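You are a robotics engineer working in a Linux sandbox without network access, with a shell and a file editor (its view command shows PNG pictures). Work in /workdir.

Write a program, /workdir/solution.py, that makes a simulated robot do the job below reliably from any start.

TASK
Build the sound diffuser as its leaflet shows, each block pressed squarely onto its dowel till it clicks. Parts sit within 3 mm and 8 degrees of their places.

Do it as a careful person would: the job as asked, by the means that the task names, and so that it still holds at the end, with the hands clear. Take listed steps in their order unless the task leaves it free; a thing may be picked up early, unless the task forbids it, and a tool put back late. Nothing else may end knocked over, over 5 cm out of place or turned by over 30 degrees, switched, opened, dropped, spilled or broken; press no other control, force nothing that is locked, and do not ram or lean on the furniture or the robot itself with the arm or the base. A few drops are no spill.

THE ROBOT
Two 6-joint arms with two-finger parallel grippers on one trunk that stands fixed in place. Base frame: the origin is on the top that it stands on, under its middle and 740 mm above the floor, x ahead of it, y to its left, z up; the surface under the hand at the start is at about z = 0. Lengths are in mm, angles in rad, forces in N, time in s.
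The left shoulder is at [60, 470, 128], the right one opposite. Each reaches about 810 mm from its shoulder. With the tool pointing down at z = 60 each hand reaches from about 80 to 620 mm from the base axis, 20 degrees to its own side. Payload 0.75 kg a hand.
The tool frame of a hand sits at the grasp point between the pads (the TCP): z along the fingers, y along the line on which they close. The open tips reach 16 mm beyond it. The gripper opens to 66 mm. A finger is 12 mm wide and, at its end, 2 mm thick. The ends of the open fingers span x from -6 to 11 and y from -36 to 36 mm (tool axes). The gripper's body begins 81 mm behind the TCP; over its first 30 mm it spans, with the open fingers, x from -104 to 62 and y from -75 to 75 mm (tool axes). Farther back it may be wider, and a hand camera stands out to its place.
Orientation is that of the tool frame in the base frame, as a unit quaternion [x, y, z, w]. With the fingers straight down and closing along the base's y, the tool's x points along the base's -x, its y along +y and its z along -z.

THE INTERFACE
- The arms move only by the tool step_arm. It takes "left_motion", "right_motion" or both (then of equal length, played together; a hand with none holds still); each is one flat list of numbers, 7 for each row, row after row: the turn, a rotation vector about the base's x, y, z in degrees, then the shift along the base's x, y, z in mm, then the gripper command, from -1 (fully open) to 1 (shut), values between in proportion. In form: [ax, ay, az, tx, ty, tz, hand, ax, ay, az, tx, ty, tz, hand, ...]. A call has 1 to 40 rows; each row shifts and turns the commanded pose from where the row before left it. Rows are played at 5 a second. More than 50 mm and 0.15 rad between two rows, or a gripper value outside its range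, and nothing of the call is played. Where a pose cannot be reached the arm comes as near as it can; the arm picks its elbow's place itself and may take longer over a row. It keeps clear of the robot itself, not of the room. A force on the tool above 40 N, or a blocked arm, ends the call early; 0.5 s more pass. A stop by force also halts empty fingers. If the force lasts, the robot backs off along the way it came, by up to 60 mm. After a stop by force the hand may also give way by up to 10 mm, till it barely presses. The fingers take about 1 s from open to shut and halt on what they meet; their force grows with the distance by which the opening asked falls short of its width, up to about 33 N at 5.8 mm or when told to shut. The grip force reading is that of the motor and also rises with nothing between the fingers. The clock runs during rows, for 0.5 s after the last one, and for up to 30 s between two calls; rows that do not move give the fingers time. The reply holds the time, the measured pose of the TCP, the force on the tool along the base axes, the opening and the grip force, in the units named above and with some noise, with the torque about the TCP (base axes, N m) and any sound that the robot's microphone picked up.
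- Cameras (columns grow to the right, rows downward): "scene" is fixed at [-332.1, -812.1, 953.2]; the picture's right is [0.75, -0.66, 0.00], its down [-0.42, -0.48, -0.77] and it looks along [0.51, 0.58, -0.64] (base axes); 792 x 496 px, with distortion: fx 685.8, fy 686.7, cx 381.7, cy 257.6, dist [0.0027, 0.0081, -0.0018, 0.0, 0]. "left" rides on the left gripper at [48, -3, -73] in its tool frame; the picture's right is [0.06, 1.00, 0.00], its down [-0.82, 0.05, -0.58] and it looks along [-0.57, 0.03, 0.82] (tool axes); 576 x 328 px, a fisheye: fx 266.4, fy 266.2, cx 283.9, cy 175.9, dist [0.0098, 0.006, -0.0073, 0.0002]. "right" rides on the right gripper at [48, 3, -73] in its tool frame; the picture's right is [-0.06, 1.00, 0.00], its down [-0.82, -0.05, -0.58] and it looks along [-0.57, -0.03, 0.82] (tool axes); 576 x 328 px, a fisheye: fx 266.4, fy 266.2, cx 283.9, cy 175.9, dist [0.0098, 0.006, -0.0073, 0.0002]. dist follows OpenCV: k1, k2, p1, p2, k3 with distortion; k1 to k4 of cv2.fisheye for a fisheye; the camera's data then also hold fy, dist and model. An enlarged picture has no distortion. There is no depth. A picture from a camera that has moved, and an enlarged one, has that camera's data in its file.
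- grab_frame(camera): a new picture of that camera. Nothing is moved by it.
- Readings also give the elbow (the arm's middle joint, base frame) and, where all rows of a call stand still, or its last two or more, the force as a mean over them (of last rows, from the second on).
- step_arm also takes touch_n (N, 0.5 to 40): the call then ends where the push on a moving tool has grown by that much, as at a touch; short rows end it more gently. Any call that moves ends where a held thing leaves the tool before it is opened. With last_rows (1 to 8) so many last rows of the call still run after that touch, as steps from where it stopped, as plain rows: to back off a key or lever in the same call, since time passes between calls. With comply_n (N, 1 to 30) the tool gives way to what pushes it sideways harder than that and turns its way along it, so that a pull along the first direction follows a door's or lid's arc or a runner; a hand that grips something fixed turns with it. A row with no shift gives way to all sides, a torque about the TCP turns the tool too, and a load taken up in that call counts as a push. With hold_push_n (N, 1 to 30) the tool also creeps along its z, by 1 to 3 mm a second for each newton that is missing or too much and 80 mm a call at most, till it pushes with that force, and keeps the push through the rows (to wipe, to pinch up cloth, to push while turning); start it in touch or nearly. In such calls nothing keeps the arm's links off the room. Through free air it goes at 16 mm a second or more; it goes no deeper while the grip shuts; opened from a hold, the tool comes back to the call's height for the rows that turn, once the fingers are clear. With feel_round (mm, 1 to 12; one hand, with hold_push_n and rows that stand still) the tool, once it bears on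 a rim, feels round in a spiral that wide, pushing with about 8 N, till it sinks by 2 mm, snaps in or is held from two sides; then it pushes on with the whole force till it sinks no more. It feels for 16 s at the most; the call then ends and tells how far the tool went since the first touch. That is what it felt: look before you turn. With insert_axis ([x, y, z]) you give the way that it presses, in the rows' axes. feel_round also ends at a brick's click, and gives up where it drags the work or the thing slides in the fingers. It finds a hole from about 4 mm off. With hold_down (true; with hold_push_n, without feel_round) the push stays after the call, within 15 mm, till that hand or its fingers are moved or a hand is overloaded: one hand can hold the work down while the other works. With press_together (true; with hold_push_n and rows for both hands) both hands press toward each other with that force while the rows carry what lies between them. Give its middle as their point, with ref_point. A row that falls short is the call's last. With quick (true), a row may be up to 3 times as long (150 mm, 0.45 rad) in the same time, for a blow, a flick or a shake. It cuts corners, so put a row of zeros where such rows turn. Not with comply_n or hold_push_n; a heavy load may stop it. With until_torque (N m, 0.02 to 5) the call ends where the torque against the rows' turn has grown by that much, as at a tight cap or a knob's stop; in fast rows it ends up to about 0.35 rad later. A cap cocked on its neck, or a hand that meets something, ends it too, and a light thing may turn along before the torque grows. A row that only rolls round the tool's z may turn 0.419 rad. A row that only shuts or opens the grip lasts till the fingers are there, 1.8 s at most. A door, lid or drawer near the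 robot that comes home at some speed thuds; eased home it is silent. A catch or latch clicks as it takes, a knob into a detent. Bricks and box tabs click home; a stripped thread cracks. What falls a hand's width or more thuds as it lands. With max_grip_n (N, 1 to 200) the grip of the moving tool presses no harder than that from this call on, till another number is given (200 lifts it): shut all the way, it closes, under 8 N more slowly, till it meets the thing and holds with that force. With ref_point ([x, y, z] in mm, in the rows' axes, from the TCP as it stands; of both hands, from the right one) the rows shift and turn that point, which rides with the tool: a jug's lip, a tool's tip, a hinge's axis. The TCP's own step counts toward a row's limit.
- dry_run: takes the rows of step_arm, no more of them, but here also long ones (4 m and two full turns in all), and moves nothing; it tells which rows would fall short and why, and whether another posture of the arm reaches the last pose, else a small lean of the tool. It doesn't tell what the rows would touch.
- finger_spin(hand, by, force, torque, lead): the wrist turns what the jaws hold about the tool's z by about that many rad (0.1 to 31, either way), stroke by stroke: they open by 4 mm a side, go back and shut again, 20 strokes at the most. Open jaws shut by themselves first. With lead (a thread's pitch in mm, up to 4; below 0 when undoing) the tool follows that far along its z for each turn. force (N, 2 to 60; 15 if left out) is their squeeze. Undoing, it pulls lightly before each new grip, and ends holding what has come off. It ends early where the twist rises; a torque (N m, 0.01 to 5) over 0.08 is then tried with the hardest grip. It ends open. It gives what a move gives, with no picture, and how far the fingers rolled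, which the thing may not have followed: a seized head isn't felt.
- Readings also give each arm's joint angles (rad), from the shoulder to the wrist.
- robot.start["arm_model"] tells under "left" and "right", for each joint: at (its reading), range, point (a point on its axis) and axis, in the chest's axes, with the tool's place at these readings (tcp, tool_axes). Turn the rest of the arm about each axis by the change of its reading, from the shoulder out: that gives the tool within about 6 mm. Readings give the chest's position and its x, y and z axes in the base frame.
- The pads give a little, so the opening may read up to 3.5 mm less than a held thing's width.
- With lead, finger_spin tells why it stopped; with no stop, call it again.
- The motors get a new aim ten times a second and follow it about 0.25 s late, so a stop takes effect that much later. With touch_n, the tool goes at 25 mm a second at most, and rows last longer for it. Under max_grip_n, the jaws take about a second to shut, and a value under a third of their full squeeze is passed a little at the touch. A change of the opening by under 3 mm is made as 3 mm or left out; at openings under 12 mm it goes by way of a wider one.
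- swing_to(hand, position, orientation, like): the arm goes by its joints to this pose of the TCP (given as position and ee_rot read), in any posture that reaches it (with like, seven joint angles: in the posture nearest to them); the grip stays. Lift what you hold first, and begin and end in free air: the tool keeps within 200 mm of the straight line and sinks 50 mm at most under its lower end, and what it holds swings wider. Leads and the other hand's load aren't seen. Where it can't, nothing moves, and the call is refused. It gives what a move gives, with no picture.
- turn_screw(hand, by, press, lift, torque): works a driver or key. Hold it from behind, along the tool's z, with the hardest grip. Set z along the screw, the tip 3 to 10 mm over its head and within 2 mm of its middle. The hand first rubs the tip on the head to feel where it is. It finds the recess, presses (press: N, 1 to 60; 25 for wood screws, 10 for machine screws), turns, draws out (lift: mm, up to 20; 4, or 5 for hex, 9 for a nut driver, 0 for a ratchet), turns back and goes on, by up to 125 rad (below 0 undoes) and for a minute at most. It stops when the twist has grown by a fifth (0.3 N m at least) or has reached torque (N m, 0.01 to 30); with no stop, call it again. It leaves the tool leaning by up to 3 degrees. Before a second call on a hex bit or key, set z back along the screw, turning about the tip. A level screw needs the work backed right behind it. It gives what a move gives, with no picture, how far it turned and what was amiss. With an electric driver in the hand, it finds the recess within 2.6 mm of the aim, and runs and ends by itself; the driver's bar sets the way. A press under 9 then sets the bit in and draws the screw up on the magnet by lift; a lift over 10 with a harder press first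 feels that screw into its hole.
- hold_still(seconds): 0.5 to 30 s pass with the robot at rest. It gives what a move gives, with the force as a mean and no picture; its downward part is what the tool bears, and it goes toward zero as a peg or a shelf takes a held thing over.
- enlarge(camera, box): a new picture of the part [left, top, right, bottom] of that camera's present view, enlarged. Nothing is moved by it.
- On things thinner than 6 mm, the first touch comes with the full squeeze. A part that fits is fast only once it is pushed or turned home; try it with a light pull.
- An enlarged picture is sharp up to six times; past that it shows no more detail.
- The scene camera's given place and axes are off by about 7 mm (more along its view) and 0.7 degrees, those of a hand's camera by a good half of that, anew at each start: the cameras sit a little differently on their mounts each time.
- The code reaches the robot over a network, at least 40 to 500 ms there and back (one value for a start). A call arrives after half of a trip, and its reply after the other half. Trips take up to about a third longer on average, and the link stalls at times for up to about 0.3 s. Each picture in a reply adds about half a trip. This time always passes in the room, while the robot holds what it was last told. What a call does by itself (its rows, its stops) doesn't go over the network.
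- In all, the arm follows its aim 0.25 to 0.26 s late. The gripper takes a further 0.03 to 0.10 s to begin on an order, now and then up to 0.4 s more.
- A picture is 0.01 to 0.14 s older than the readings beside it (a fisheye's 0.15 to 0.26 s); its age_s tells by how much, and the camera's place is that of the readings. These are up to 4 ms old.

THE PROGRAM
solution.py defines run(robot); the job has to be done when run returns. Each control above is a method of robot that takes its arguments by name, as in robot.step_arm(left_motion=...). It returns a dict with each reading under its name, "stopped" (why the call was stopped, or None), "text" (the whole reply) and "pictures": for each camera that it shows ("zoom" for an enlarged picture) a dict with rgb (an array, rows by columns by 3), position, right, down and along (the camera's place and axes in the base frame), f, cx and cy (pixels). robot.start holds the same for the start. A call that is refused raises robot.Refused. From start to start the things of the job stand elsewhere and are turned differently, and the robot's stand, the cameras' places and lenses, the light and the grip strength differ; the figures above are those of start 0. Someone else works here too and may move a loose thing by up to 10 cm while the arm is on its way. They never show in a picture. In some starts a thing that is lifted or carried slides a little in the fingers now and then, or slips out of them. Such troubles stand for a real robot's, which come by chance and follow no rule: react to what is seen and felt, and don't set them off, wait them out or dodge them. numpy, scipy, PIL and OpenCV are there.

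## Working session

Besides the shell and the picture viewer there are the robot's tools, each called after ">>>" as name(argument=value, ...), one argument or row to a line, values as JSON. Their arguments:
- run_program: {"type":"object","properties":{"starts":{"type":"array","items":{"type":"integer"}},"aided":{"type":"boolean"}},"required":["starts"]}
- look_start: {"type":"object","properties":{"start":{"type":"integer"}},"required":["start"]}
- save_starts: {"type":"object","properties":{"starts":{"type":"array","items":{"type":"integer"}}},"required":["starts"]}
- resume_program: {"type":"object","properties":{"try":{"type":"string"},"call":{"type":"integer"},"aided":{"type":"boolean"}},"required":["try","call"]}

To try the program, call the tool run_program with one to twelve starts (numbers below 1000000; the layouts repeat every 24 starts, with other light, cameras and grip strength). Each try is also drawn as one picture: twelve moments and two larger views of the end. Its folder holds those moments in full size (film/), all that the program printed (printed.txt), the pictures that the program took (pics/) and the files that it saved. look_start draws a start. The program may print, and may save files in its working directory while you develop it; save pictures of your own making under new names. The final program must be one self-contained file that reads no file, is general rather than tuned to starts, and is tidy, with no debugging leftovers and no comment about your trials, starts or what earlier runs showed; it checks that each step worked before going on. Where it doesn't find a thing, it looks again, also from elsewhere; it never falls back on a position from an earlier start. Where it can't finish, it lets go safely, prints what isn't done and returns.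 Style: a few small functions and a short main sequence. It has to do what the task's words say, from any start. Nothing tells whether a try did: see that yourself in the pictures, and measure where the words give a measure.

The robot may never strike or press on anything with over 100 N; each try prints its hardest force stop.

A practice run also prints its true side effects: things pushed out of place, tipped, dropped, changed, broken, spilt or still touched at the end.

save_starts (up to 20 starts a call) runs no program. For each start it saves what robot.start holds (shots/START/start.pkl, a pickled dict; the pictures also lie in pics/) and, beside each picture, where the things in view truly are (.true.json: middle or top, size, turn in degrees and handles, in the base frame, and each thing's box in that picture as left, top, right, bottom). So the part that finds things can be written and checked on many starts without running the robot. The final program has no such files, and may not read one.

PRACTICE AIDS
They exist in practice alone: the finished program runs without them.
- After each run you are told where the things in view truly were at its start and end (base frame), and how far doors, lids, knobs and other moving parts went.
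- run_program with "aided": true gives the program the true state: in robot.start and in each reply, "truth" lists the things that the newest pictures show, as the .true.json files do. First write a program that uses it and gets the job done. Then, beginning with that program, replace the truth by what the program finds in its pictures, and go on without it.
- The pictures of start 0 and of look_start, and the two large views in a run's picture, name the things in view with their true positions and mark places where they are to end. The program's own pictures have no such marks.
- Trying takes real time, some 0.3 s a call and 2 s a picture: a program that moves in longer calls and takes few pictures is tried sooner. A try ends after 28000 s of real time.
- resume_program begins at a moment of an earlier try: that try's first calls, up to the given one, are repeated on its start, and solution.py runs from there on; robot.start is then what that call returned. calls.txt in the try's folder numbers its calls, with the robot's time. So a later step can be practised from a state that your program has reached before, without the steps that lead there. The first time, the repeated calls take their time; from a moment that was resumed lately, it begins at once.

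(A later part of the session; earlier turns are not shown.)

```bash
cd /workdir; cat src/e_blocks.py src/f_world.py
```

```text
# ---------------------------------------------------------------- blocks

# In logarithms of the pixel values: (red - green, green - blue), their widths, and the range of lightness.
TINTS = {"white": ((0.08, 0.12), (0.22, 0.25), (4.8, 9)), "yellow": ((0.3, 1.05), (0.3, 0.55), (0, 9)),
         "teal": ((-0.68, 0.05), (0.38, 0.25), (0, 9)), "red": ((0.95, 0.05), (0.42, 0.22), (0, 9)),
         "black": ((0.08, 0.05), (0.22, 0.2), (0, 4.55)), "wood": ((0.38, 0.3), (0.25, 0.22), (0, 9))}


@dataclass(eq=False)
class Block:
    colour: str
    pose: np.ndarray            # at its middle, with z along its length and away from its hole
    sure: bool = False          # whether a picture has shown which end has the hole

    @property
    def length(self):
        return LENGTH[self.colour]

    @property
    def shape(self):
        return frame(np.diag([SIDE, SIDE, self.length]) / 2)

    @property
    def solid(self):
        return self.pose @ self.shape

    @property
    def place(self):
        return self.pose[:3, 3]

    @property
    def standing(self):
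        return abs(self.pose[2, 2]) > 0.7

    def end(self, sign):
        """The frame of the face at the hole's end (-1) or at the other (1)."""
        return self.pose @ shift(Z * sign * self.length / 2)


def span(reach, step):
    return np.arange(-reach, reach + step / 2, step)


def fit_resting(block, views, others, reach=4.0, tilt=0):
    """Moves the block onto its edges in the pictures; with `tilt`, it may lean by so many degrees."""
    def sight(pose):
        return [(view, *outline(view, pose @ block.shape, others)) for view in views]

    if tilt:
        search = steps_over(x=span(reach, 2), y=span(reach, 2), z=span(6, 2), rx=span(tilt, 4) * DEG,
                            ry=span(tilt, 4) * DEG, rz=span(4, 4) * DEG)
        block.pose, _ = fit_edges(sight, block.pose, np.eye(3), search, [0.2, 0.2, 0.2, 20, 20, 20], reach + 14)
    search = steps_over(x=span(reach, 1), y=span(reach, 1), z=span(2, 2) * (len(views) > 1), rz=span(6, 2) * DEG)
    spread = [0.1, 0.1, 0.2, 20, 20, 5] if tilt else [0.004, 0.004, 0.2, 20, 20, 0.6]
    block.pose, quality = fit_edges(sight, block.pose, np.eye(3), search, spread, reach + 4)
    return quality


def fit_held(arm, view):
    """Measures how the block sits in the fingers."""
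    search = steps_over(x=span(6, 1), y=span(1.5, 0.75), z=span(8, 1), ry=span(8, 1) * DEG)
    pose, quality = fit_edges(lambda pose: [(view, *outline(view, pose @ arm.held.shape, step=1.5))],
                              view.tool @ arm.grasp, view.tool[:3, :3], search, [0.01, 0.1, 0.01, 9, 1, 9], 12)
    arm.grasp = inv(view.tool) @ pose
    return quality


def likeness(image, colour):
    """For each pixel, how well it goes with a colour, from 0 to 1."""
    red, green, blue = np.moveaxis(image, -1, 0)
    (a, b), (width_a, width_b), (low, high) = TINTS[colour]
    tint = np.exp(-0.5 * (((red - green - a) / width_a) ** 2 + ((green - blue - b) / width_b) ** 2) ** 2)
    light = (red + green + blue) / 3
    return tint * np.clip(np.minimum(light - low, high - light) / 0.3 + 0.5, 0, 1)


def level_maps(views, points, colours):
    """What the views agree on in a level plane: the run of edges, and each colour's likeness."""
    total, count = 0, 0.5
    for view in views:
        free, image = view.sample(view.free, view.pixels(points)), view.colours(points)
        vivid = cv2.transform(image, 1.6 * np.eye(3) - 0.2)
        gx, gy = (cv2.Sobel(vivid, -1, *order, scale=0.25) for order in ((1, 0), (0, 1)))
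        xx, yy, xy = (cv2.transform(a * b, np.full((1, 3), 1 / 3)) for a, b in ((gx, gx), (gy, gy), (gx, gy)))
        size = xx + yy + 0.12 * np.sqrt(xx + yy) + 1e-6
        layers = [(xx - yy) / size, 2 * xy / size, *(likeness(image, colour) for colour in colours)]
        total, count = total + np.array(layers) * free, count + free
    return total / count


def rectangles(points, maps, size, count):
    """The best (score, place, yaw) of a rectangle with edges round it and its colour within."""
    step = points[0, 1, 0] - points[0, 0, 0]
    reach = step * (int(np.hypot(*size) / 2 / step) + 2)
    around = plane((-reach, -reach), (reach + 1, reach + 1), 0, step)
    best, best_yaw = np.zeros(points.shape[:2]), np.zeros(points.shape[:2])
    for yaw in np.arange(0, np.pi / (1 + (size[0] == size[1])) - 0.01, min(9 / max(size), 0.14)):
        u, v = np.moveaxis(np.abs(around @ rot(Z * yaw))[..., :2] - np.array(size) / 2, -1, 0)
        sides = np.exp(-(u / step) ** 2 / 2) * (v < -3) - np.exp(-(v / step) ** 2 / 2) * (u < -3)
        within = (u < -3) & (v < -3)
        edges = cv2.filter2D(np.float32(np.cos(2 * yaw)) * maps[0] + np.float32(np.sin(2 * yaw)) * maps[1], -1,
                             sides / np.abs(sides).sum())
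        score = edges * cv2.filter2D(maps[2], -1, within / within.sum()) ** 2
        best_yaw[score > best] = yaw
        best = np.maximum(best, score)
    peaks = np.argwhere((best == maximum_filter(best, 7)) & (best > 0.02))
    return sorted(((best[i, j], points[i, j], best_yaw[i, j]) for i, j in peaks), key=lambda p: -p[0])[:count]


def colour_share(block, views, others):
    points = apply(block.solid, np.concatenate([CORNERS * 0.8, CORNERS * 0.4, np.eye(3) * 0.8, np.eye(3) * -0.8]))
    values = np.concatenate([likeness(view.colours(points), block.colour)[view.sees(points, others)] for view in views])
    return values.sum() / (len(values) + 2)


def block_guesses(views, colours):
    """Blocks that may stand or lie in the area, with a score for each."""
    guesses = []
    for height in sorted({SIDE, *(LENGTH[colour] for colour in colours)}):
        points = plane((60, -640), (600, 640), MAT + height - 1, 2.0)
        these = [colour for colour in colours if height in (SIDE, LENGTH[colour])]
        maps = level_maps(views, points, these)
        for i, colour in enumerate(these):
            size = (LENGTH[colour] if height == SIDE else SIDE, SIDE)
            for score, place, yaw in rectangles(points, maps[[0, 1, 2 + i]], size, 8):
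                turn = rot(Z * yaw) @ rot(Y * np.pi / 2 * (height == SIDE))
                guesses.append((score, Block(colour, frame(turn, (*place[:2], MAT + height / 2)))))
    return sorted(guesses, key=lambda guess: -guess[0])


def find_blocks(views, fixed, wanted):
    """The loose blocks that the pictures show; `wanted` lists their colours, `fixed` holds other boxes."""
    def rate(block, **options):
        others = [*fixed, *(b.solid for b in found if b is not block)]
        return fit_resting(block, views, others, **options) * colour_share(block, views, others) ** 2

    def collides(block, boxes):
        return len(boxes) and gaps(block.solid[None], np.array(boxes)).min() < -8

    found = []
    guesses = [b for score, b in block_guesses(views, sorted(set(wanted))) if score > 0.07 and not collides(b, fixed)]
    while guesses:
        rivals = [b for b in guesses if b.colour == guesses[0].colour and collides(b, [guesses[0].solid])][:3]
        merit, block = max(((rate(b) * (1 + 0.1 * b.standing), b) for b in rivals), key=lambda pair: pair[0])
        guesses = [b for b in guesses if b not in rivals]
        if merit > 0.1:
            found.append(block)
            full = sum(b.colour == block.colour for b in found) == wanted.count(block.colour)
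            guesses = [b for b in guesses if not collides(b, [block.solid]) and not (full and b.colour == block.colour)]
    for block in found:
        level, pose = rate(block), block.pose
        if rate(block, tilt=16) < 1.15 * level:
            block.pose = pose
    return found


def hole_score(view, face):
    """How much more a hole's disc stands out in the middle of the face than the face's own shading."""
    near = plane((-2, -2), (2.1, 2.1), 0.0, 0.5).reshape(-1, 1, 3)
    inner, middle, outer = (gaussian_filter1d(
        np.mean([view.colours(apply(face, near + CIRCLE * r)).mean(-1) for r in (radius - 0.7, radius, radius + 0.7)], 0),
        1.0, mode="wrap") for radius in (3.0, 6.6, 10.2))
    return (np.abs(inner - middle) - np.abs(middle - outer)).mean(1).max()

# ---------------------------------------------------------------- moving about

TABLE, TRUNK = box((-300, -1100, -100), (900, 1100, 0)), box((-90, -65, 0), (65, 65, 400))
MAT_SIZE = np.array([300, 840, MAT])
SHELF = 85.0                        # the height of the underside of the leaflets' shelf
SWEET = rot(Y * -8 * DEG) @ Z       # the direction, in tool axes, in which the camera sees past the fingers


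def furniture(edge):
    """The shelf, its leg and the leaflets on it, given the frame of the shelf's lower front edge."""
    leaflets = shift((6, 0, 17)) @ frame(rot(Y * 20 * DEG)) @ box((0, -1200, 0), (200, 1200, 420))
    return [edge @ box((0, -1200, 0), (300, 1200, 17)), edge @ box((46, -1200, -SHELF), (300, 1200, 0)), edge @ leaflets]


def seat(dowel):
    """A block's pose in the panel's frame when it is home on its dowel."""
    return shift(DOWELS[dowel] + Z * (LENGTH[COLOURS[dowel]] / 2 - DOWEL_HEIGHT))


class Scene:
    """What is known of the things on the table."""

    def __init__(self, robot):
        self.arms = [Arm(robot, "right"), Arm(robot, "left")]
        self.shelf = shift((475, 0, SHELF))
        self.mat = self.panel = self.blocks = None
        self.done = []              # the dowels whose blocks have clicked home
        self.setbacks = 0           # how often the present block has given trouble

    def whim(self, shape):
        """Extra costs that make a plan differ from those that have failed."""
        return np.random.default_rng(self.setbacks).random(shape) * 0.4 * max(self.setbacks - 1, 0)

    def built(self):
        """The boxes of the panel and of the blocks on it, in the panel's frame."""
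        return np.array([BOARD, *(Block(COLOURS[dowel], seat(dowel)).solid for dowel in self.done)])

    def obstacles(self, but=()):
        fixed = [TRUNK, *furniture(self.shelf), *(shift(arm.point[0] * (1, 1, 0)) @ box((-75, -75, 0), (75, 75, 150))
                                                  for arm in self.arms)]
        if self.blocks is None:
            return np.array([*fixed, shift(135 * Z) @ TABLE])
        dowels = [shift(place) @ box((-4, -4, -DOWEL_HEIGHT), (4, 4, 0)) for place in np.delete(DOWELS, self.done, 0)]
        return np.array([*fixed, *self.panel @ self.built(), *self.panel @ np.reshape(dowels, (-1, 4, 4)),
                         *(block.solid for block in self.blocks if block not in but)])

    def surroundings(self, but=()):
        return np.array([TABLE, *([] if self.mat is None else [self.mat]), *self.obstacles(but)])


def body(arm, q):
    """The boxes of the hand, of what it holds and of the forearm, for rows of joint angles."""
    links = arm.foot @ arm.links(q)
    parts = gripper(arm.opening)
    if arm.held is not None:
        parts = np.r_[parts, [arm.grasp @ arm.held.shape]]
    along = arm.point[4] - arm.point[2]
    axes = np.c_[along / 2, 36 * arm.axis[2], 30 * np.cross(along / norm(along), arm.axis[2])]
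    forearm = links[:, 2] @ frame(axes, arm.point[2] + along / 2)
    return np.concatenate([(links[:, 5] @ arm.tool)[:, None] @ parts, forearm[:, None]], 1)


def clearance(boxes, obstacles, enough=20.0):
    """For each row of boxes, its least distance from the obstacles."""
    flat = boxes.reshape(-1, 4, 4)
    middle, half = flat[:, :3, 3], np.abs(flat[:, :3, :3]).sum(-1)
    result = np.full(len(flat), float(enough))
    for obstacle in obstacles:
        apart = (np.abs(middle - obstacle[:3, 3]) - half - np.abs(obstacle[:3, :3]).sum(-1)).max(1)
        near = np.flatnonzero((apart < result) & (result > -2))
        local = inv(obstacle) @ flat[near]
        rough = (np.abs(local[:, :3, 3]) - np.abs(local[:, :3, :3]).sum(-1) - 1) * norm(obstacle[:3, :3], axis=0)
        near = near[rough.max(1) < result[near]]
        if len(near):
            result[near] = np.minimum(result[near], gaps(flat[near], obstacle[None])[:, 0])
    return result.reshape(boxes.shape[:-2]).min(-1)


def route(scene, arm, goal, margin=22.0):
    """A list of postures that leads through free air to the joint angles `goal`."""
    obstacles, ends = scene.surroundings(but=[arm.held]), np.array([arm.q, goal])
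    places, tight = arm.forward(ends)[:, :3, 3], clearance(body(arm, ends), obstacles, margin) - 3

    def free(a, b):
        q = np.linspace(a, b, 30)
        need = (tight + 0.2 * np.maximum(norm(arm.forward(q)[:, None, :3, 3] - places, axis=2) - 40, 0)).min(1)
        return np.all(clearance(body(arm, q), obstacles, margin) >= np.minimum(need, margin))

    lifts = np.array([(x, y, 1) for x, y in ((0, 0), (-0.7, 0), (0.6, 0), (-0.3, 0.6 * arm.sign), (-1.2, arm.sign))])
    raised = [shift(by * lift) @ pose for pose in arm.forward(ends) for lift in lifts for by in (40, 90, 150)]
    q, spare = arm.solve(np.array([*raised, *(frame(upright(0), (300, y * arm.sign, 300)) for y in (150, 400))]))
    nodes = np.r_[ends, q[spare > -0.05]]
    length, checked = norm((nodes[:, None] - nodes) * (3, 3, 2, 1, 1, 0.5), axis=2) + 0.1, set()
    while True:
        distance, toward = dijkstra(length, indices=1, return_predecessors=True)
        if not np.isfinite(distance[0]):
            if margin > 10:
                return route(scene, arm, goal, margin / 1.6)
            raise Trouble("no free way for the %s arm" % arm.side)
        way = [0]
        while way[-1] != 1:
            way.append(toward[way[-1]])
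        legs = set(zip(way, way[1:])) - checked
        if not legs:
            return nodes[way]
        for i, j in legs:
            checked.add((i, j))
            if not free(nodes[i], nodes[j]):
                length[i, j] = length[j, i] = 0


def rest_posture(arm):
    return arm.solve(frame(upright(-0.4 * arm.sign), (270, 440 * arm.sign, 300)))[0]


def travel(scene, arm, goal):
    """Takes the arm to the joint angles `goal`, after putting the other arm out of its way."""
    other = scene.arms[arm is scene.arms[0]]
    for mover, to in ((other, rest_posture(other)), (arm, goal)):
        if mover is arm or np.abs(mover.q - to).max() > 0.1:
            way, pace = route(scene, mover, to), 42.0 if mover.held is None else 30.0
            mover.follow(np.concatenate([mover.swing_path(a, b, pace) for a, b in zip(way, way[1:])]))


def vantages(scene, arm, eyes, target, yaws):
    """The free postures that put the camera at one of the eyes, facing the target, and which eye."""
    poses = []
    for eye, yaw in itertools.product(eyes, yaws):
        level, way = upright(yaw), (target - eye) / norm(target - eye)
        axis = np.cross(level @ SWEET, way) + 1e-9
        turn = rot(axis / norm(axis) * np.arctan2(norm(axis), way @ level @ SWEET)) @ level
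        poses.append(frame(turn, eye - turn @ arm.mount[:3, 3]))
    q, spare = arm.solve(np.array(poses))
    good = spare > 0
    if good.any():
        good[good] = clearance(body(arm, q[good]), scene.surroundings(but=[arm.held]), 25) >= 25
    return q[good], np.repeat(np.arange(len(eyes)), len(yaws))[good]


def look_from(scene, arm, eye, target, points=None):
    """A picture of the target from the eye, or from as near to it as the arm can come."""
    eyes = np.linspace(eye, (200, 400 * arm.sign, 380), 11)
    q, _ = vantages(scene, arm, eyes, np.array(target, float), (0, -0.4, 0.4, -0.8, 0.8, -1.4, 1.4))
    if not len(q):
        raise Trouble("no place to look from")
    travel(scene, arm, q[0])
    return look(arm, points)
```

```bash
cd /workdir; cat src/g_survey.py src/h_plan.py
```

```text
# ---------------------------------------------------------------- getting to know the table

def spread_out(q, count, first):
    """Some of the postures, as unlike as can be, in an order that keeps the ways short."""
    weighted, chosen = q * (2, 2, 1, 1.5, 2, 0.5), []
    distance = norm(weighted - weighted.mean(0), axis=1)
    for _ in range(min(count, len(q))):
        chosen.append(distance.argmax())
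        new = norm(weighted - weighted[chosen[-1]], axis=1)
        distance = np.minimum(distance, new) if len(chosen) > 1 else new
    tour = [first]
    while chosen:
        chosen.sort(key=lambda i: np.abs(q[i] - tour[-1]).max())
        tour.append(q[chosen.pop(0)])
    return tour[1:]


def sight_dowels(scene, view, sightings):
    """Adds the view's dowels, if it shows them, to the calibration."""
    known = scene.panel is not None
    found = find_dowels(view, scene.panel[:3, 3] if known else (380, 0), 220 if known else 340)
    if found:
        panel, pixels, clear = found
        if known and panel[:3, 0] @ scene.panel[:3, 0] < 0:
            panel, pixels, clear = panel @ frame(rot(Z * np.pi)), pixels[::-1], clear[::-1]
        sightings.append((view, pixels, clear))
        scene.panel, _ = calibrate(scene.arms, scene.panel if known else panel, sightings)
    return bool(found)


def learn_arm(scene, arm, sightings):
    """Looks at the bare panel from many sides, to learn how the arm's readings err."""
    for y in (-40, 90, -150):
        if scene.panel is None:
            target = (380, -y * arm.sign, MAT)
            sight_dowels(scene, look_from(scene, arm, (320, (60 - y) * arm.sign, 370), target), sightings)
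    if scene.panel is None:
        raise Trouble("the panel is nowhere to be seen")
    middle = scene.panel[:3, 3]
    eyes = [middle + distance * rot(Z * around * DEG) @ rot(Y * lean * DEG) @ Z
            for distance in (250, 330) for lean in (12, 28, 42) for around in range(0, 360, 30)]
    q, _ = vantages(scene, arm, eyes, middle, np.arange(-3, 3, 0.5))
    far, _ = vantages(scene, arm, np.array([(200, 430, 380), (400, 380, 380)]) * (1, arm.sign, 1), middle, (0, 0.7, -0.7))
    for posture in [*spread_out(q, 8, arm.q), *spread_out(far, 2, arm.q)]:
        travel(scene, arm, posture)
        sight_dowels(scene, look(arm, apply(scene.panel, DOWELS * (1.3, 2.1, 1)), 20), sightings)
    if sum(view.arm is arm for view, _, _ in sightings) < 4:
        raise Trouble("the %s camera does not show the dowels" % arm.side)
    for view, _, _ in sightings:
        view.update()
    if sum(label_lead(view, scene.panel) for view, _, _ in sightings) < 0:
        scene.panel = scene.panel @ frame(rot(Z * np.pi))
        sightings[:] = [(view, pixels[::-1], clear[::-1]) for view, pixels, clear in sightings]


def overview(scene, arm):
    """Pictures of the arm's half of the table from several places."""
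    mirror = np.array([1, arm.sign, 1])
    return [look_from(scene, arm, mirror * (*eye, 380), mirror * (*target, 30)) for eye, target in (
        ((260, 110), (250, 90)), ((220, 120), (385, 150)), ((380, 160), (425, 220)), ((410, 330), (430, 330)),
        ((340, 480), (415, 380)), ((290, 360), (260, 380)), ((200, 430), (380, 380)), ((150, 260), (370, 260)))]


def find_shelf(views):
    """The frame of the shelf's lower front edge: a long line on which all views agree at its height."""
    def strength(yaw):
        points = apply(frame(rot(Z * yaw)), plane((440, -450), (620, 450), 0.0, 2.0))
        return sum(level_maps(views, points + Z * z, [])[0].mean(0) * w for z, w in ((SHELF, 1), (SHELF + 16, 0.5)))

    yaws = span(3, 0.5) * DEG
    scores = np.array([strength(yaw) for yaw in yaws])
    i, j = np.unravel_index(scores.argmax(), scores.shape)
    return frame(rot(Z * yaws[i])) @ shift((440 + 2 * j, 0, SHELF))


def find_mat(scene, views):
    """The box of the grey mat, which lies square to the shelf on the green table."""
    edge = scene.shelf @ shift(-SHELF * Z)
    grid = plane((-440, -700), (20, 700), MAT, 4.0)
    points, total, count = apply(edge, grid), 0, 0.1
    for view in views:
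        red, green, blue = np.moveaxis(view.colours(points), -1, 0)
        seen = view.sees(points.reshape(-1, 3), scene.obstacles()).reshape(green.shape)
        total, count = total + seen * np.clip(green - (red + blue) / 2 - 0.05, -0.07, 0.07), count + seen
    outside = (np.abs(plane((-180, -448), (181, 449), 0, 4.0)) - MAT_SIZE / 2)[..., :2].max(-1)
    score = cv2.filter2D(total / count, -1, np.sign(outside) * (np.abs(outside) < 24), borderType=cv2.BORDER_CONSTANT)
    middle = grid.reshape(-1, 3)[score.argmax()] - MAT / 2 * Z
    return edge @ box(middle - MAT_SIZE / 2, middle + MAT_SIZE / 2)


def find_panel(scene, views):
    """Finds the panel again, wherever it has got to, with the blocks that are on it."""
    points = plane((60, -500), (600, 500), scene.panel[2, 3] - DOWEL_HEIGHT, 4.0)
    poses = [scene.panel]
    for _, place, yaw in rectangles(points, level_maps(views, points, ["wood"]), (270, 190), 2):
        turn = rot(Z * yaw) @ rot(Z * np.pi * (rot(Z * yaw)[:, 0] @ scene.panel[:3, 0] < 0))
        poses.append(frame(turn, place + Z * DOWEL_HEIGHT) @ shift(-BOARD[:3, 3] * (1, 1, 0)))
    scene.panel, quality = max((fit_panel(scene, views, pose, 7) for pose in poses), key=lambda fit: fit[1])
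    if quality < 0.3:
        raise Trouble("the panel is not to be seen")


def survey(scene):
    """Looks over the whole table and finds the blocks that are still loose."""
    views = [view for arm in scene.arms for view in overview(scene, arm)]
    if scene.mat is None:
        scene.shelf = find_shelf(views)
    else:
        find_panel(scene, views)
    wanted = [colour for dowel, colour in enumerate(COLOURS) if dowel not in scene.done]
    scene.blocks = find_blocks(views, [*scene.panel @ scene.built(), *furniture(scene.shelf)], wanted)
    if scene.mat is None:
        scene.mat = find_mat(scene, views)


# ---------------------------------------------------------------- close looks

def fit_panel(scene, views, pose, reach):
    """The panel's pose and how well it fits, from its edges, its free dowels and the blocks on it."""
    def sight(pose):
        boxes, found = pose @ scene.built(), []
        for view in views:
            others = [*boxes, *furniture(scene.shelf), *(block.solid for block in scene.blocks)]
            others += [view.tool @ view.arm.grasp @ view.arm.held.shape] if view.arm.held else []
            found += [(view, *outline(view, shape, others)) for shape in boxes]
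            tips = apply(pose, np.delete(DOWELS, scene.done, 0) - 1.5 * Z)
            outward, rims = np.tile(CIRCLE[::2], (len(tips), 1)), (tips[:, None] + 4 * CIRCLE[::2]).reshape(-1, 3)
            far = view.sees(rims, others) & (np.sum((rims - view.eye) * outward, 1) > -25)
            found.append((view, rims[far], np.cross(Z, outward[far])))
        return found

    search = steps_over(x=span(reach, 1), y=span(reach, 1), rz=span(reach / 2, 0.5) * DEG)
    return fit_edges(sight, pose, np.eye(3), search, [1e-4, 1e-4, 0.01, 2, 2, 0.01], 2 * reach + 2)


def confirm(scene, block, view):
    """Refits a block, and those next to it, to a close picture."""
    for other in scene.blocks:
        if norm(other.place - block.place) < 140:
            trial, rest = Block(other.colour, other.pose), scene.obstacles(but=[other])
            if fit_resting(trial, [view], rest, 7 if other is block else 4) * colour_share(trial, [view], rest) > 0.22:
                other.pose = trial.pose
            elif other is block:
                raise Trouble("the %s block is no longer where it was" % block.colour)


def end_vantages(scene, block, sign):
    """Postures from which the camera sees one end of the block: worth, arm, joint angles, that end."""
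    face = block.end(sign)
    ways = np.array([rot(Z * around * DEG) @ rot(Y * lean * DEG) @ Z
                     for lean in (10, 25, 35, 45, 55) for around in range(0, 360, 20)])
    facing, ring, obstacles = sign * ways @ face[:3, 2], apply(face, CIRCLE[::4] * 13), scene.obstacles(but=[block])
    for distance in (190, 280):
        eyes = face[:3, 3] + distance * ways
        good = [f > 0.3 and not hidden(eye, ring, obstacles).any() for eye, f in zip(eyes, facing)]
        for arm in scene.arms if any(good) else ():
            q, index = vantages(scene, arm, eyes[good], face[:3, 3], np.arange(-3, 3, 0.5))
            worth = facing[good][index] - distance / 2000 - 0.05 * norm(q - arm.q, axis=1)
            if len(q):
                yield worth.max(), arm, q[worth.argmax()], sign


def find_hole(scene, block):
    """Looks at the block's ends till it is plain which has the hole, and turns its frame to suit."""
    choices, evidence = [*end_vantages(scene, block, 1), *end_vantages(scene, block, -1)], 0.0
    while choices and abs(evidence) < 1:
        _, arm, q, sign = max(choices, key=lambda choice: choice[0])
        choices = [choice for choice in choices if choice[3] != sign]
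        travel(scene, arm, q)
        view, seen = look(arm, apply(block.solid, CORNERS), 8), Block(block.colour, block.pose)
        rest = scene.obstacles(but=[block])
        if fit_resting(seen, [view], rest, 6) * colour_share(seen, [view], rest) < 0.22:
            raise Trouble("the %s block is no longer where it was" % block.colour)
        evidence -= sign * (hole_score(view, seen.end(sign)) - 0.11) / 0.07
    block.sure = abs(evidence) >= 1
    if evidence < 0 or (not evidence and block.pose[2, 2] < -0.7):
        block.pose = block.pose @ frame(rot(X * np.pi))

# ---------------------------------------------------------------- planning

QUARTERS = frame(rot(Z * np.arange(4)[:, None] * np.pi / 2))
OPENING = 52.0
# How a hand may lean off a block, in degrees, and by how much it then keeps back.
LEANS = [(0, 0), (0, 8), (-12, 0), (12, 0), (-23, 6), (23, 6), (-34, 10), (34, 10)]


def holds(block):
    """Tool poses in the block's frame in which the fingers can hold it, and a cost for each."""
    half, poses, costs = block.length / 2, [], []
    for pitch in range(-165, 181, 15):
        depths = {16: 0.0, 36: 0.1, 2 * half - 16: 0.1} if half > 15 else {15: 0.0}
        if abs(pitch) <= 45:
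            depths.update({10: 0.05, 5: 0.3, 2: 0.7})
        for depth, cost in depths.items():
            poses.append(frame(upright(0, pitch * DEG), Z * (half - depth)) @ shift(-5 * Z))
            costs.append(cost)
    poses = np.array(poses)
    fits = clearance(poses[:, None] @ np.array(HAND), [block.shape]) > 12
    return poses[fits], np.array(costs)[fits]


def rate(arms, tools, obstacles, lift=45.0):
    """For each arm, the cost of having its open hand at each of the poses, and of lifting it from there."""
    cost = np.full((len(arms), *tools.shape[:-2]), np.inf)
    down = tools[..., 2, 2] < -0.2
    tools = tools[down]
    spare = np.array([np.minimum(arm.solve(tools)[1], arm.solve(shift(lift * Z) @ tools)[1]) for arm in arms])
    room = np.zeros(len(tools))
    for part in np.array_split(np.flatnonzero(spare.max(0) > 0), len(tools) // 2000 + 1):
        room[part] = clearance(tools[part, None] @ gripper(OPENING), obstacles, 12) if len(part) else 0
    value = 0.4 * np.arccos(-np.maximum(tools[:, 2, 2], -1)) ** 2 + ((12 - room) / 10) ** 2 + np.maximum(0.6 - 4 * spare, 0) ** 2
    cost[:, down] = np.where((spare > 0) & (room > 1), value, np.inf)
    return cost


def headroom(scene, dowel):
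    """How far above its seat a block is clear of the dowels and of the blocks around it."""
    near = [LENGTH[COLOURS[other]] for other in scene.done if norm(DOWELS[other] - DOWELS[dowel]) < 1.5 * PITCH]
    return max([DOWEL_HEIGHT, *near]) + 12


def rate_seat(scene, arms, tools, dowel, obstacles):
    """As rate; the camera has to see the block's side, and an upright hand presses best."""
    tilt = np.arcsin(tools[..., 2, 0]) / DEG
    return rate(arms, tools, obstacles, headroom(scene, dowel)) + np.where((tilt < 12) & (tilt > -52), (tilt / 32) ** 2, np.inf)


def stopovers(scene, block):
    """Poses in which the block could be set down, standing or lying, at the roomiest level places."""
    mat = frame(scene.shelf[:3, :3], scene.mat[:3, 3] * (1, 1, 0))
    grid = plane((-330, -385), (130, 390), 0.0, 22.0).reshape(-1, 3)
    inside = (MAT_SIZE / 2 - np.abs(grid))[:, :2].min(1)
    spots = apply(mat, grid + MAT * Z * (inside > 0)[:, None])
    room = clearance(shift(spots)[:, None] @ box((-1, -1, 5), (1, 1, 110)), scene.obstacles(but=[block]), 130)
    worth = np.where((spots[:, 0] > 150) & (np.abs(inside) > 40) & (room > 50), room + np.minimum(np.abs(inside), 70), 0)
    poses = []
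    for _ in range(24):
        best = worth.argmax()
        if worth[best] > 0:
            standing = shift(spots[best] + Z * block.length / 2)
            poses += [standing @ frame(rot(Z * yaw * DEG)) for yaw in (0, 30, 60)]
            if min(abs(inside[best]), room[best] - 5) > block.length / 2 + 10:
                poses += [frame(rot(Z * yaw * DEG) @ rot(Y * np.pi / 2), spots[best] + Z * SIDE / 2) for yaw in range(0, 360, 30)]
        worth[norm(spots - spots[best], axis=1) < (40 if abs(spots[best, 1]) < 100 else 90)] = 0
    return np.reshape(poses, (-1, 4, 4))


class Plan:
    """What it costs to get a block to its dowel (with None: just to get it out of the way)."""

    def __init__(self, scene, block, dowel):
        self.scene, self.block, self.dowel = scene, block, dowel
        self.obstacles = scene.surroundings(but=[block])
        self.holds, self.extra = holds(block)
        self.places = stopovers(scene, block)
        turned = QUARTERS[:, None] @ self.holds
        stops = rate(scene.arms, self.places[:, None, None] @ turned, self.obstacles).min(2)
        if dowel is None:
            self.resting = 9.0 * (norm(self.places[:, :3, 3] - block.place, axis=1) < 100)
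            self.holding = (stops + self.resting[:, None]).min(1, initial=np.inf)
        else:
            self.holding = direct = rate_seat(scene, scene.arms, self.goal @ turned, dowel, self.obstacles).min(1)
            for _ in range(4):
                self.resting = 1 + (stops + (self.holding + self.extra)[:, None]).min((0, 2))
                self.holding = np.minimum(direct, (stops + self.resting[:, None]).min(1, initial=np.inf))

    @property
    def goal(self):
        return self.scene.panel @ seat(self.dowel)

    def pick(self):
        """The best way to take the block, or None."""
        turned = QUARTERS[:, None] @ self.holds
        offsets = np.array([frame(rot(X * lean * DEG)) @ shift(-back * Z) for lean, back in LEANS])
        cost = rate(self.scene.arms, self.block.pose @ turned @ offsets[:, None, None], self.obstacles)
        cost += np.array([(lean / 12) ** 2 + back / 12 for lean, back in LEANS])[:, None, None]
        cost += (self.holding + self.extra + self.scene.whim(self.holding.shape))[:, None, None]
        for a, i, k, g in ranked(cost):
            arm, (lean, back) = self.scene.arms[a], LEANS[i]
            move = approach(arm, self.block.pose @ turned[k, g] @ offsets[i], self.block.solid, self.obstacles, lean)
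            if move:
                move.cost, move.grasp = cost[a, i, k, g], shift(back * Z) @ inv(turned[k, g])
                return move

    def put(self, arm):
        """The best way to put the held block down; one with no hover goes to the seat."""
        tools = self.places[:, None] @ QUARTERS @ inv(arm.grasp)
        cost = rate([arm], tools, self.obstacles)[0] + np.minimum(self.resting, 50)[:, None] + self.scene.whim(tools.shape[:2])
        if self.dowel is not None and self.block.sure:
            seats = (self.goal @ QUARTERS @ inv(arm.grasp))[None]
            tools, cost = np.r_[tools, seats], np.r_[cost, rate_seat(self.scene, [arm], seats, self.dowel, self.obstacles)[0]]
        for i, k in ranked(cost):
            move = (Move(arm, tools[i, k], None, 56) if i == len(self.places) else
                    approach(arm, tools[i, k], tools[i, k] @ arm.grasp @ self.block.shape, self.obstacles))
            if move:
                return move
        raise Trouble("no place for the %s block" % self.block.colour)


def ranked(cost, most=100):
    order = np.argsort(cost, axis=None)[:most]
    return zip(*np.unravel_index(order[np.isfinite(cost.ravel()[order])], cost.shape))


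@dataclass
class Move:
    arm: Arm
    tool: np.ndarray            # where the hand takes the block or lets it go
    hover: np.ndarray           # from there to where it is clear
    opening: float
    cost: float = 0.0
    grasp: np.ndarray = None


def approach(arm, tool, solid, obstacles, lean=0):
    """How wide the hand opens at a pose, and the way by which it and the block come and go."""
    openings = np.arange(50, 67, 2.0)
    room = clearance(tool @ np.array([gripper(opening) for opening in openings]), obstacles)
    margin = np.minimum(room, (openings - SIDE * (np.cos(lean * DEG) + np.sin(abs(lean) * DEG))) / 2)
    opening = openings[(margin + openings / 100).argmax()]
    for way, length in itertools.product((Z, Z - 0.5 * X, -tool[:3, 2], Z - 1.2 * X), (60, 45)):
        way = way - tool[:3, 1] * (way @ tool[:3, 1])
        hover = length * way / norm(way)
        steps = shift(np.linspace(0, 1, 8)[:, None] * hover)
        hand = clearance((steps @ tool)[:, None] @ gripper(opening), obstacles)
        load = clearance((steps @ solid)[:, None], obstacles)
        if (min(margin.max(), hand.min()) > 1 and hand.min() > min(hand[0] - 1.5, 4) and load.min() > min(load[0], 0) - 1
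                and load[-1] > 0 and arm.solve(steps @ tool)[1].min() > 0):
            return Move(arm, tool, hover, opening)
```

```bash
cd /workdir; cat src/i_work.py; cat dev.py; cat runs/016_start16/out.txt | tail -60
```

```text
# ---------------------------------------------------------------- handling

def advance(arm, goal, way, point, stride, steer=True):
    """Goes to the pose in strides against `way`. Returns how far short of it a point of the tool was held up."""
    def height():
        return (apply(arm.pose, point) - apply(goal, point)) @ way

    owed = 0.0
    for _ in range(40):
        before = height()
        if before < 1.0:
            break
        step = min(max(before if before < 1.4 * stride else stride, 2.0), 15 - owed)
        arm.creep(shift(way * (before - step)) @ goal if steer else shift(-way * step) @ arm.pose, point)
        made = before - height()
        owed = max(0.5 * owed if made > 0.6 * step else owed + step - made, 0)
        if owed > 7 and made < 1:
            arm.play([[0, 0, 0, *way * (owed - 2)], STILL])
            return height()
    return 0.0


def steady(arm, goal, point, within=0.7):
    """Brings a point of the tool plumb over or under its place in the pose."""
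    for _ in range(5):
        off = apply(arm.pose, point) - apply(goal, point)
        if norm(off[:2]) < within and norm(between(arm.pose, goal)[:3]) < 0.9 * DEG:
            break
        arm.creep(shift(Z * (off[2] - 0.3)) @ goal, point)


def check_hold(arm):
    """Makes sure that the block is still in the fingers, and measures how it sits there."""
    if abs(arm.opening - SIDE + 0.8) > 2:
        raise Trouble("the %s block is not properly in the fingers" % arm.held.colour)
    if fit_held(arm, look(arm, apply(arm.pose @ arm.grasp @ arm.held.shape, CORNERS))) < 0.25:
        raise Trouble("the %s block does not show in the fingers" % arm.held.colour)


def take(scene, block, move):
    """Takes hold of the block and lifts it clear."""
    arm, hold, way = move.arm, inv(block.pose) @ move.tool, move.hover / norm(move.hover)
    if abs(arm.opening - move.opening) > 1.5:
        arm.fingers(move.opening)
    travel(scene, arm, arm.solve(shift(move.hover) @ move.tool)[0])
    confirm(scene, block, look(arm, apply(block.pose, CORNERS * 70)))
    tool = block.pose @ hold
    arm.creep(shift(move.hover - 2 * way) @ tool, 12 * Z)
    if advance(arm, tool, way, 12 * Z, 10) > 3:
        raise Trouble("the fingers met something at the %s block" % block.colour)
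    arm.fingers(0)
    if arm.opening < SIDE - 4:
        raise Trouble("the fingers missed the %s block" % block.colour)
    seen = inv(arm.pose) @ block.pose
    arm.held, arm.grasp = block, frame(move.grasp[:3, :3], seen[:3, 3] * (1, 0, 1))
    scene.blocks.remove(block)
    arm.line(shift(move.hover) @ arm.pose)
    check_hold(arm)


def let_go(arm, opening, hover):
    arm.fingers(opening)
    arm.held = None
    arm.line(shift(hover) @ arm.pose)


def set_down(scene, move):
    """Sets the held block down at a stopover."""
    arm, block, way = move.arm, move.arm.held, move.hover / norm(move.hover)
    place = move.tool @ arm.grasp
    travel(scene, arm, arm.solve(shift(move.hover) @ move.tool)[0])
    check_hold(arm)
    tool, middle = place @ inv(arm.grasp), arm.grasp[:3, 3]
    if advance(arm, shift(5 * way) @ tool, way, middle, 12) or not 8 < advance(arm, shift(-14 * Z) @ tool, Z, middle, 3) < 19:
        raise Trouble("the %s block did not come down on level ground" % block.colour)
    block.pose = frame(place[:3, :3], (*apply(arm.pose, middle)[:2], place[2, 3]))
    scene.blocks.append(block)
    let_go(arm, move.opening, move.hover)


def lower_onto_dowel(scene, arm, dowel, turn):
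    """Threads the held block between its neighbours and onto its dowel. Tells whether that worked."""
    tool, foot = scene.panel @ seat(dowel) @ turn @ inv(arm.grasp), apply(arm.grasp, -Z * arm.held.length / 2)
    ledges = {DOWEL_HEIGHT: np.zeros(3)}
    for other in scene.done:
        away = scene.panel[:3, :3] @ (DOWELS[dowel] - DOWELS[other]) / PITCH
        if norm(away) < 1.5:
            level = LENGTH[COLOURS[other]]
            ledges[level] = ledges.get(level, 0) + 1.2 * away * (norm(away) < 1.1)
    offsets = [np.zeros(3), *(2.2 * rot(Z * DEG * around) @ X for around in (0, 180, 60, 240, 120, 300))]
    for level in sorted(ledges, reverse=True):
        while offsets:
            goal = shift(ledges[level] + offsets[0]) @ tool
            if advance(arm, shift(Z * (level + 4)) @ goal, Z, foot, 12) > 2:
                return False
            steady(arm, goal, foot)
            if advance(arm, shift(Z * (level - 5)) @ goal, Z, foot, 3) < 1.5:
                break
            offsets.pop(0)
            arm.line(shift(9 * Z) @ arm.pose)
    if offsets:
        advance(arm, tool, Z, foot, 4, steer=False)
    return bool(offsets)


def press_home(arm, point, forces):
    """Presses down ever harder till the block clicks. It may sit askew, so the hand rocks it through upright."""
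    height, across = apply(arm.pose, point)[2], np.cross(arm.pose[:3, 1], Z)
    for force, side in itertools.product(forces, (0, 0.2, -0.2)):
        if arm.clicked or apply(arm.pose, point)[2] < height - 6:
            break
        arm.press(force * (side * across - Z), point, 6 if side < 0 else 3)
    if arm.strain.any():
        arm.press(0 * Z, point)


def press_with_fingertips(scene, arm, dowel):
    """Presses on the top of a block that is on its dowel but has not clicked."""
    top = Block(COLOURS[dowel], scene.panel @ seat(dowel)).end(1)[:3, 3]
    tool = frame(arm.pose[:3, :3], top - 16 * arm.pose[:3, 2])
    arm.fingers(22)
    if 12 < advance(arm, shift(-14 * Z) @ tool, Z, 16 * Z, 5) < 30:
        press_home(arm, 16 * Z, (14, 21, 27))
    arm.line(shift(40 * Z) @ tool)


def seat_block(scene, move, dowel):
    """Puts the held block on its dowel and presses it till it clicks."""
    arm, block, high = move.arm, move.arm.held, headroom(scene, dowel)
    turn = frame(np.rint((inv(scene.panel) @ move.tool @ arm.grasp)[:3, :3]))
    arm.clicked = False
    travel(scene, arm, arm.solve(shift(high * Z) @ move.tool)[0])
    for _ in range(3):
        check_hold(arm)
        panel, quality = fit_panel(scene, [look(arm, apply(scene.panel @ BOARD, CORNERS))], scene.panel, 4)
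        if quality < 0.3:
            raise Trouble("the panel is no longer where it was")
        scene.panel = panel
        if lower_onto_dowel(scene, arm, dowel, turn):
            break
        arm.line(shift(Z * (high + move.tool[2, 3] - arm.pose[2, 3])) @ arm.pose)
    else:
        block.sure = False
        raise Trouble("the %s block does not go onto its dowel" % block.colour)
    press_home(arm, apply(arm.grasp, -Z * block.length / 2), (14, 20, 25))
    let_go(arm, move.opening, Z * (apply(arm.pose @ arm.grasp, Z * block.length / 2)[2] - arm.pose[2, 3] + 36))
    if not arm.clicked:
        press_with_fingertips(scene, arm, dowel)
    if not arm.clicked:
        raise Trouble("the %s block has not clicked" % block.colour)
    scene.done.append(dowel)


# ---------------------------------------------------------------- the job

def choose(scene, blocks, dowel):
    """The plan and the pick for whichever of the blocks is easiest, or None."""
    plans = [Plan(scene, block, dowel) for block in blocks]
    options = [(plan, move) for plan in plans for move in [plan.pick()] if move]
    return min(options, key=lambda option: option[1].cost, default=None)


def transfer(scene, dowel):
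    """Takes a block one move nearer to the dowel: onto it, to a stopover, or another out of its way."""
    blocks = [block for block in scene.blocks if block.colour == COLOURS[dowel]]
    if not blocks:
        raise Trouble("no %s block is to be seen" % COLOURS[dowel])
    choice = choose(scene, blocks, dowel)
    if choice and not choice[0].block.sure:
        find_hole(scene, choice[0].block)
        choice = choose(scene, [choice[0].block], dowel)
    if not choice:
        solids = np.array([block.solid for block in blocks])
        near = [b for b in scene.blocks if b not in blocks and gaps(b.solid[None], solids).min() < 35]
        choice = choose(scene, near, None)
    if not choice:
        raise Trouble("no %s block can be taken" % COLOURS[dowel])
    plan, move = choice
    take(scene, plan.block, move)
    move = plan.put(move.arm)
    if move.hover is None:
        seat_block(scene, move, dowel)
    else:
        set_down(scene, move)


def back_off(scene):
    """Sets down what a hand holds, takes the hands clear and looks over the table anew."""
    for arm in scene.arms:
        if arm.held and arm.opening < 25:
            arm.held = None
        if arm.pose[2, 3] < 200:
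            arm.line(shift(40 * Z) @ arm.pose)
        if arm.held:
            set_down(scene, Plan(scene, arm.held, None).put(arm))
        if arm.opening < 60:
            arm.fingers(66)
    survey(scene)


def order(scene):
    """The dowels in the leaflet's order of colours; of a colour, the farthest first."""
    def reach(dowel):
        return min(norm(apply(scene.panel, DOWELS[dowel]) - arm.point[0]) for arm in scene.arms)
    return sorted(range(len(DOWELS)), key=lambda dowel: (LENGTH[COLOURS[dowel]], -reach(dowel)))
"""Dev only: records replies for offline replay."""
import pickle,numpy as np,cv2,time
def pack(r):
    r=dict(r); r['pictures']={k:{**p,'rgb':cv2.imencode('.png',p['rgb'])[1].tobytes()} for k,p in r.get('pictures',{}).items()}; return r
def unpack(r):
    r=dict(r); r['pictures']={k:{**p,'rgb':cv2.imdecode(np.frombuffer(p['rgb'],'u1'),1)} for k,p in r['pictures'].items()}; return r
class Rec:
    def __init__(s,robot):
        s.robot=robot; s.start=robot.start; s.Refused=robot.Refused; s.f=open('log.pkl','wb'); s.n=0; s.put(('start',{},pack(robot.start)))
    def put(s,x): pickle.dump(x,s.f); s.f.flush()
    def __getattr__(s,name):
        def call(**k):
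            r=getattr(s.robot,name)(**k); s.n+=1; s.put((name,k,pack(r))); s.last=r; return r
        return call
def read(run):
    out=[]; f=open(f'/workdir/runs/{run}/log.pkl','rb')
    while True:
        try: out.append(pickle.load(f))
        except Exception: return out
class End(BaseException): pass
class Replay:
    Refused=type('Refused',(Exception,),{})
    def __init__(s,run,stop=None): s.L=read(run); s.start=unpack(s.L[0][2]); s.n=0; s.stop=stop or len(s.L)-1
    def __getattr__(s,name):
        def call(**k):
            if s.n>=s.stop: raise End('end')
            s.n+=1; n,kk,r=s.L[s.n]
            if n!=name: raise End(f'diverged at {s.n}: {name} vs {n}')
            s.last=unpack(r); return s.last
        return call
def views(run):
    """All hand views of a log, with the arms."""
    import sol
    R=Replay(run); sc=sol.Scene(R); V=[]; arms={a.side:a for a in sc.arms}
    for i,(n,k,r) in enumerate(R.L[1:],1):
        if n=='enlarge' and k['camera']=='scene': pass
        elif n=='enlarge': v=sol.View(unpack(r)['pictures']['zoom'],arms.get(k['camera'])); v.call=i; V.append(v)
        elif 'left_position' in r:
            for h,a in arms.items():
                if h+'_motion' in k or n!='step_arm': a.read(r)
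    return sc,V
def calibrated(run):
    sc,V=views(run); sc.panel,err=pickle.load(open(f'/workdir/runs/{run}/cal.pkl','rb'))
    for a,e in zip(sc.arms,err): a.error=e
    for v in V:
        if v.arm: v.update()
    return sc,V
SURVEYS=['013_start%d'%s for s in (3,4,10,15,17,18,21,23)]+['008_start1']
def true_blocks(s):
    import geo,sol
    out=[]
    for t in geo.truth(s%24):
        if 'block' in t['name']:
            R=sol.rot(sol.Z*t['yaw']*sol.DEG)
            if t['tilt']>45: R=R@sol.rot(sol.Y*np.pi/2)
            out.append(sol.Block(t['name'].split()[0],sol.frame(R,t['centre']),True))
    return out
def survey(run):
    sc,V=calibrated(run); n=5 if run[:3]=='008' else 6
    return sc,[[v for v in V if v.arm is a][-n:] for a in sc.arms],V
def dump(sc,name):
    pickle.dump(dict(panel=sc.panel,err=[a.error for a in sc.arms],shelf=sc.shelf,mat=sc.mat,done=list(sc.done),blocks=[(b.colour,b.pose,b.sure) for b in sc.blocks],
        arms=[(a.lag,a.grip,a.strain) for a in sc.arms]),open(name,'wb'))
def restore(sc,name):
    import sol
    d=pickle.load(open(name,'rb')); sc.panel,sc.shelf,sc.mat,sc.done=d['panel'],d['shelf'],d['mat'],d['done']
    sc.blocks=[sol.Block(*b) for b in d['blocks']]
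    for a,e,(l,g,st) in zip(sc.arms,d['err'],d['arms']): a.error,a.lag,a.grip,a.strain=e,l,g,st
    return sc
def trace(robot,sc):
    """Logs the main steps of sol to out.txt."""
    import sol,functools; from sol import DEG,norm,between,apply,inv
    np.set_printoptions(suppress=True,linewidth=250,precision=1); f=open('out.txt','w'); t0=time.time()
    def say(*a): print('%d'%robot.n,*a,file=f,flush=True)
    def wrap(name,pre=None,post=None):
        fn=getattr(sol,name)
        def g(*a,**k):
            s=pre(*a,**k) if pre else None
            r=fn(*a,**k)
            if post: post(s,r,*a,**k)
            return r
        setattr(sol,name,g)
    tl=lambda T:'tilt %d/%d'%(round(np.arcsin(T[2,0])/DEG),round(np.arcsin(T[2,1])/DEG))
    st=lambda s:np.r_[s[:3]/DEG,s[3:]]
    def tr(sc,d): dump(sc,'s%d.pkl'%robot.n); say('--- dowel',d,sol.COLOURS[d],'sim %d real %d'%(max(a.reply['time'] for a in sc.arms),time.time()-t0))
    wrap('transfer',tr)
    wrap('take',lambda sc,b,m:say('take',m.arm.side,b.colour,'S' if b.standing else 'L',b.place,tl(m.tool),'open',m.opening,'cost %.1f'%m.cost,'grasp',m.grasp[:3,3]))
    wrap('set_down',lambda sc,m:say('set_down',(m.tool@m.arm.grasp)[:3,3],tl(m.tool)))
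    wrap('seat_block',lambda sc,m,d:say('seat',m.tool[:3,3],tl(m.tool)))
    wrap('confirm',lambda sc,b,v:b.pose,lambda p,r,sc,b,v:say(' confirm',st(between(p,b.pose))[2:]))
    wrap('fit_held',lambda a,v:a.grasp,lambda p,r,a,v:say(' held q%.2f'%r,st(between(p,a.grasp))[[1,3,4,5]],'gap',a.opening))
    wrap('fit_panel',None,lambda p,r,sc,V,pose,reach:say(' panel q%.2f'%r[1],st(between(pose,r[0]))[2:5]))
    wrap('hole_score',None,lambda p,r,v,F:say(' hole %.2f'%r))
    wrap('advance',lambda *a,**k:robot.n,lambda n,r,arm,goal,way,point,*a,**k:r and say(' stall %.1f'%r,'from call',n,'off',apply(arm.pose,point)-apply(goal,point)))
    wrap('lower_onto_dowel',lambda *a:robot.n,lambda n,r,sc,arm,d,turn:say(' lowered',r,'in',robot.n-n,st(between(sc.panel@sol.seat(d)@turn,arm.pose@arm.grasp))))
    wrap('press_home',lambda a,p,F:(robot.n,a.pose[2,3]),lambda s,r,a,p,F:say(' press',F[0],'calls',robot.n-s[0],'clicked',a.clicked,'dz %.1f'%(a.pose[2,3]-s[1])))
    wrap('survey',None,lambda s,r,sc:say('survey',len(sc.blocks),'of',15-len(sc.done)))
    return say
def begin(robot):
    """A recorded robot and a scene; resumed from resume.txt if robot.start is not a true start."""
    import sol
    if robot.start['time']<.5:
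        R=Rec(robot); return R,sol.Scene(R)
    run,n=open('/workdir/resume.txt').read().split(); n=int(n); L=read(run); now=robot.start
    R=Rec.__new__(Rec); R.robot=robot; R.Refused=robot.Refused; R.f=open('log.pkl','wb'); R.n=n; R.start=unpack(L[0][2])
    for i,(a,k,r) in enumerate(L[:n+1]): R.put((a,k,r if i==0 else {**r,'pictures':{}}))
    sc=restore(sol.Scene(R),f'/workdir/runs/{run}/s{n}.pkl'); last=[r for a,k,r in L[:n+1] if 'left_position' in r][-1]
    for a in sc.arms: a.read(last); a.clicked=False
    return R,sc
224 --- dowel 12 yellow sim 471 real 0
227  hole 0.00
227 take right yellow S [ 382.2 -396.5   32.8] tilt -14/0 open 66.0 cost 0.3 grasp [ 3.9  0.  19.5]
230  confirm [ 0.4  0.5  0.9 -0.3]
240  held q0.87 [-1.1 -0.3 -0.3 -0.3] gap 42.8
240 seat [424.1  15.5  69.9] tilt -14/0
242  held q0.82 [ 0.6 -0.3  0.3 -0.3] gap 42.8
243  panel q0.55 [-0.1  0.  -0.6]
256  lowered True in 13 [-0.2  0.  -0.1  0.1  1.   0.9]
261  press 14 calls 5 clicked True dz -3.1
263 --- dowel 1 yellow sim 546 real 91
265  hole 0.00
265 take right yellow S [ 308.1 -231.8   33.2] tilt 0/0 open 66.0 cost 0.0 grasp [ 0.  0. 14.]
268  confirm [ 0.7  0.7  0.3 -0.6]
278  held q0.82 [ 0.7 -0.9 -0.7 -1. ] gap 42.8
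278 seat [332.  -26.9  63.8] tilt -1/0
280  held q0.90 [-0.2  1.4  0.2  1.2] gap 42.8
281  panel q0.45 [ 0.1 -0.4  0. ]
298  lowered True in 17 [-0.2 -0.4  0.1 -0.2 -0.2  0.5]
300  press 14 calls 2 clicked True dz -1.6
302 --- dowel 9 yellow sim 612 real 173
304  hole 0.01
304 take right yellow S [ 481.7 -343.3   32.4] tilt 15/12 open 64.0 cost 2.3 grasp [-3.9  0.  19.5]
307  confirm [-0.7 -1.6 -2.  -0.1]
317  held q0.46 [ 0.1  0.4  0.8 -1.9] gap 44.2
317 set_down [150.9 101.7  25. ] tilt 15/0
319  held q0.55 [ 0.4 -0.5  0.4  0.9] gap 44.2
332  stall 9.4 from call 324 off [-1.2  0.6  9.4]
334 --- dowel 9 yellow sim 672 real 235
334 take left yellow S [149.7 102.2  25. ] tilt 0/0 open 66.0 cost 0.0 grasp [ 0.  0. 14.]
338  confirm [-0.5 -0.4 -0.1 -0.8]
348  held q0.80 [ 0.3 -0.7  0.1  1.3] gap 42.8
348 seat [380.2 109.6  66.5] tilt 0/0
350  held q0.94 [-0.2  0.1  0.   0.3] gap 42.8
351  panel q0.53 [ 0.   0.5 -0.6]
366  lowered True in 15 [ 0.   0.2  0.1  0.5 -0.9  0.6]
368  press 14 calls 2 clicked True dz -1.3
370 DONE
```

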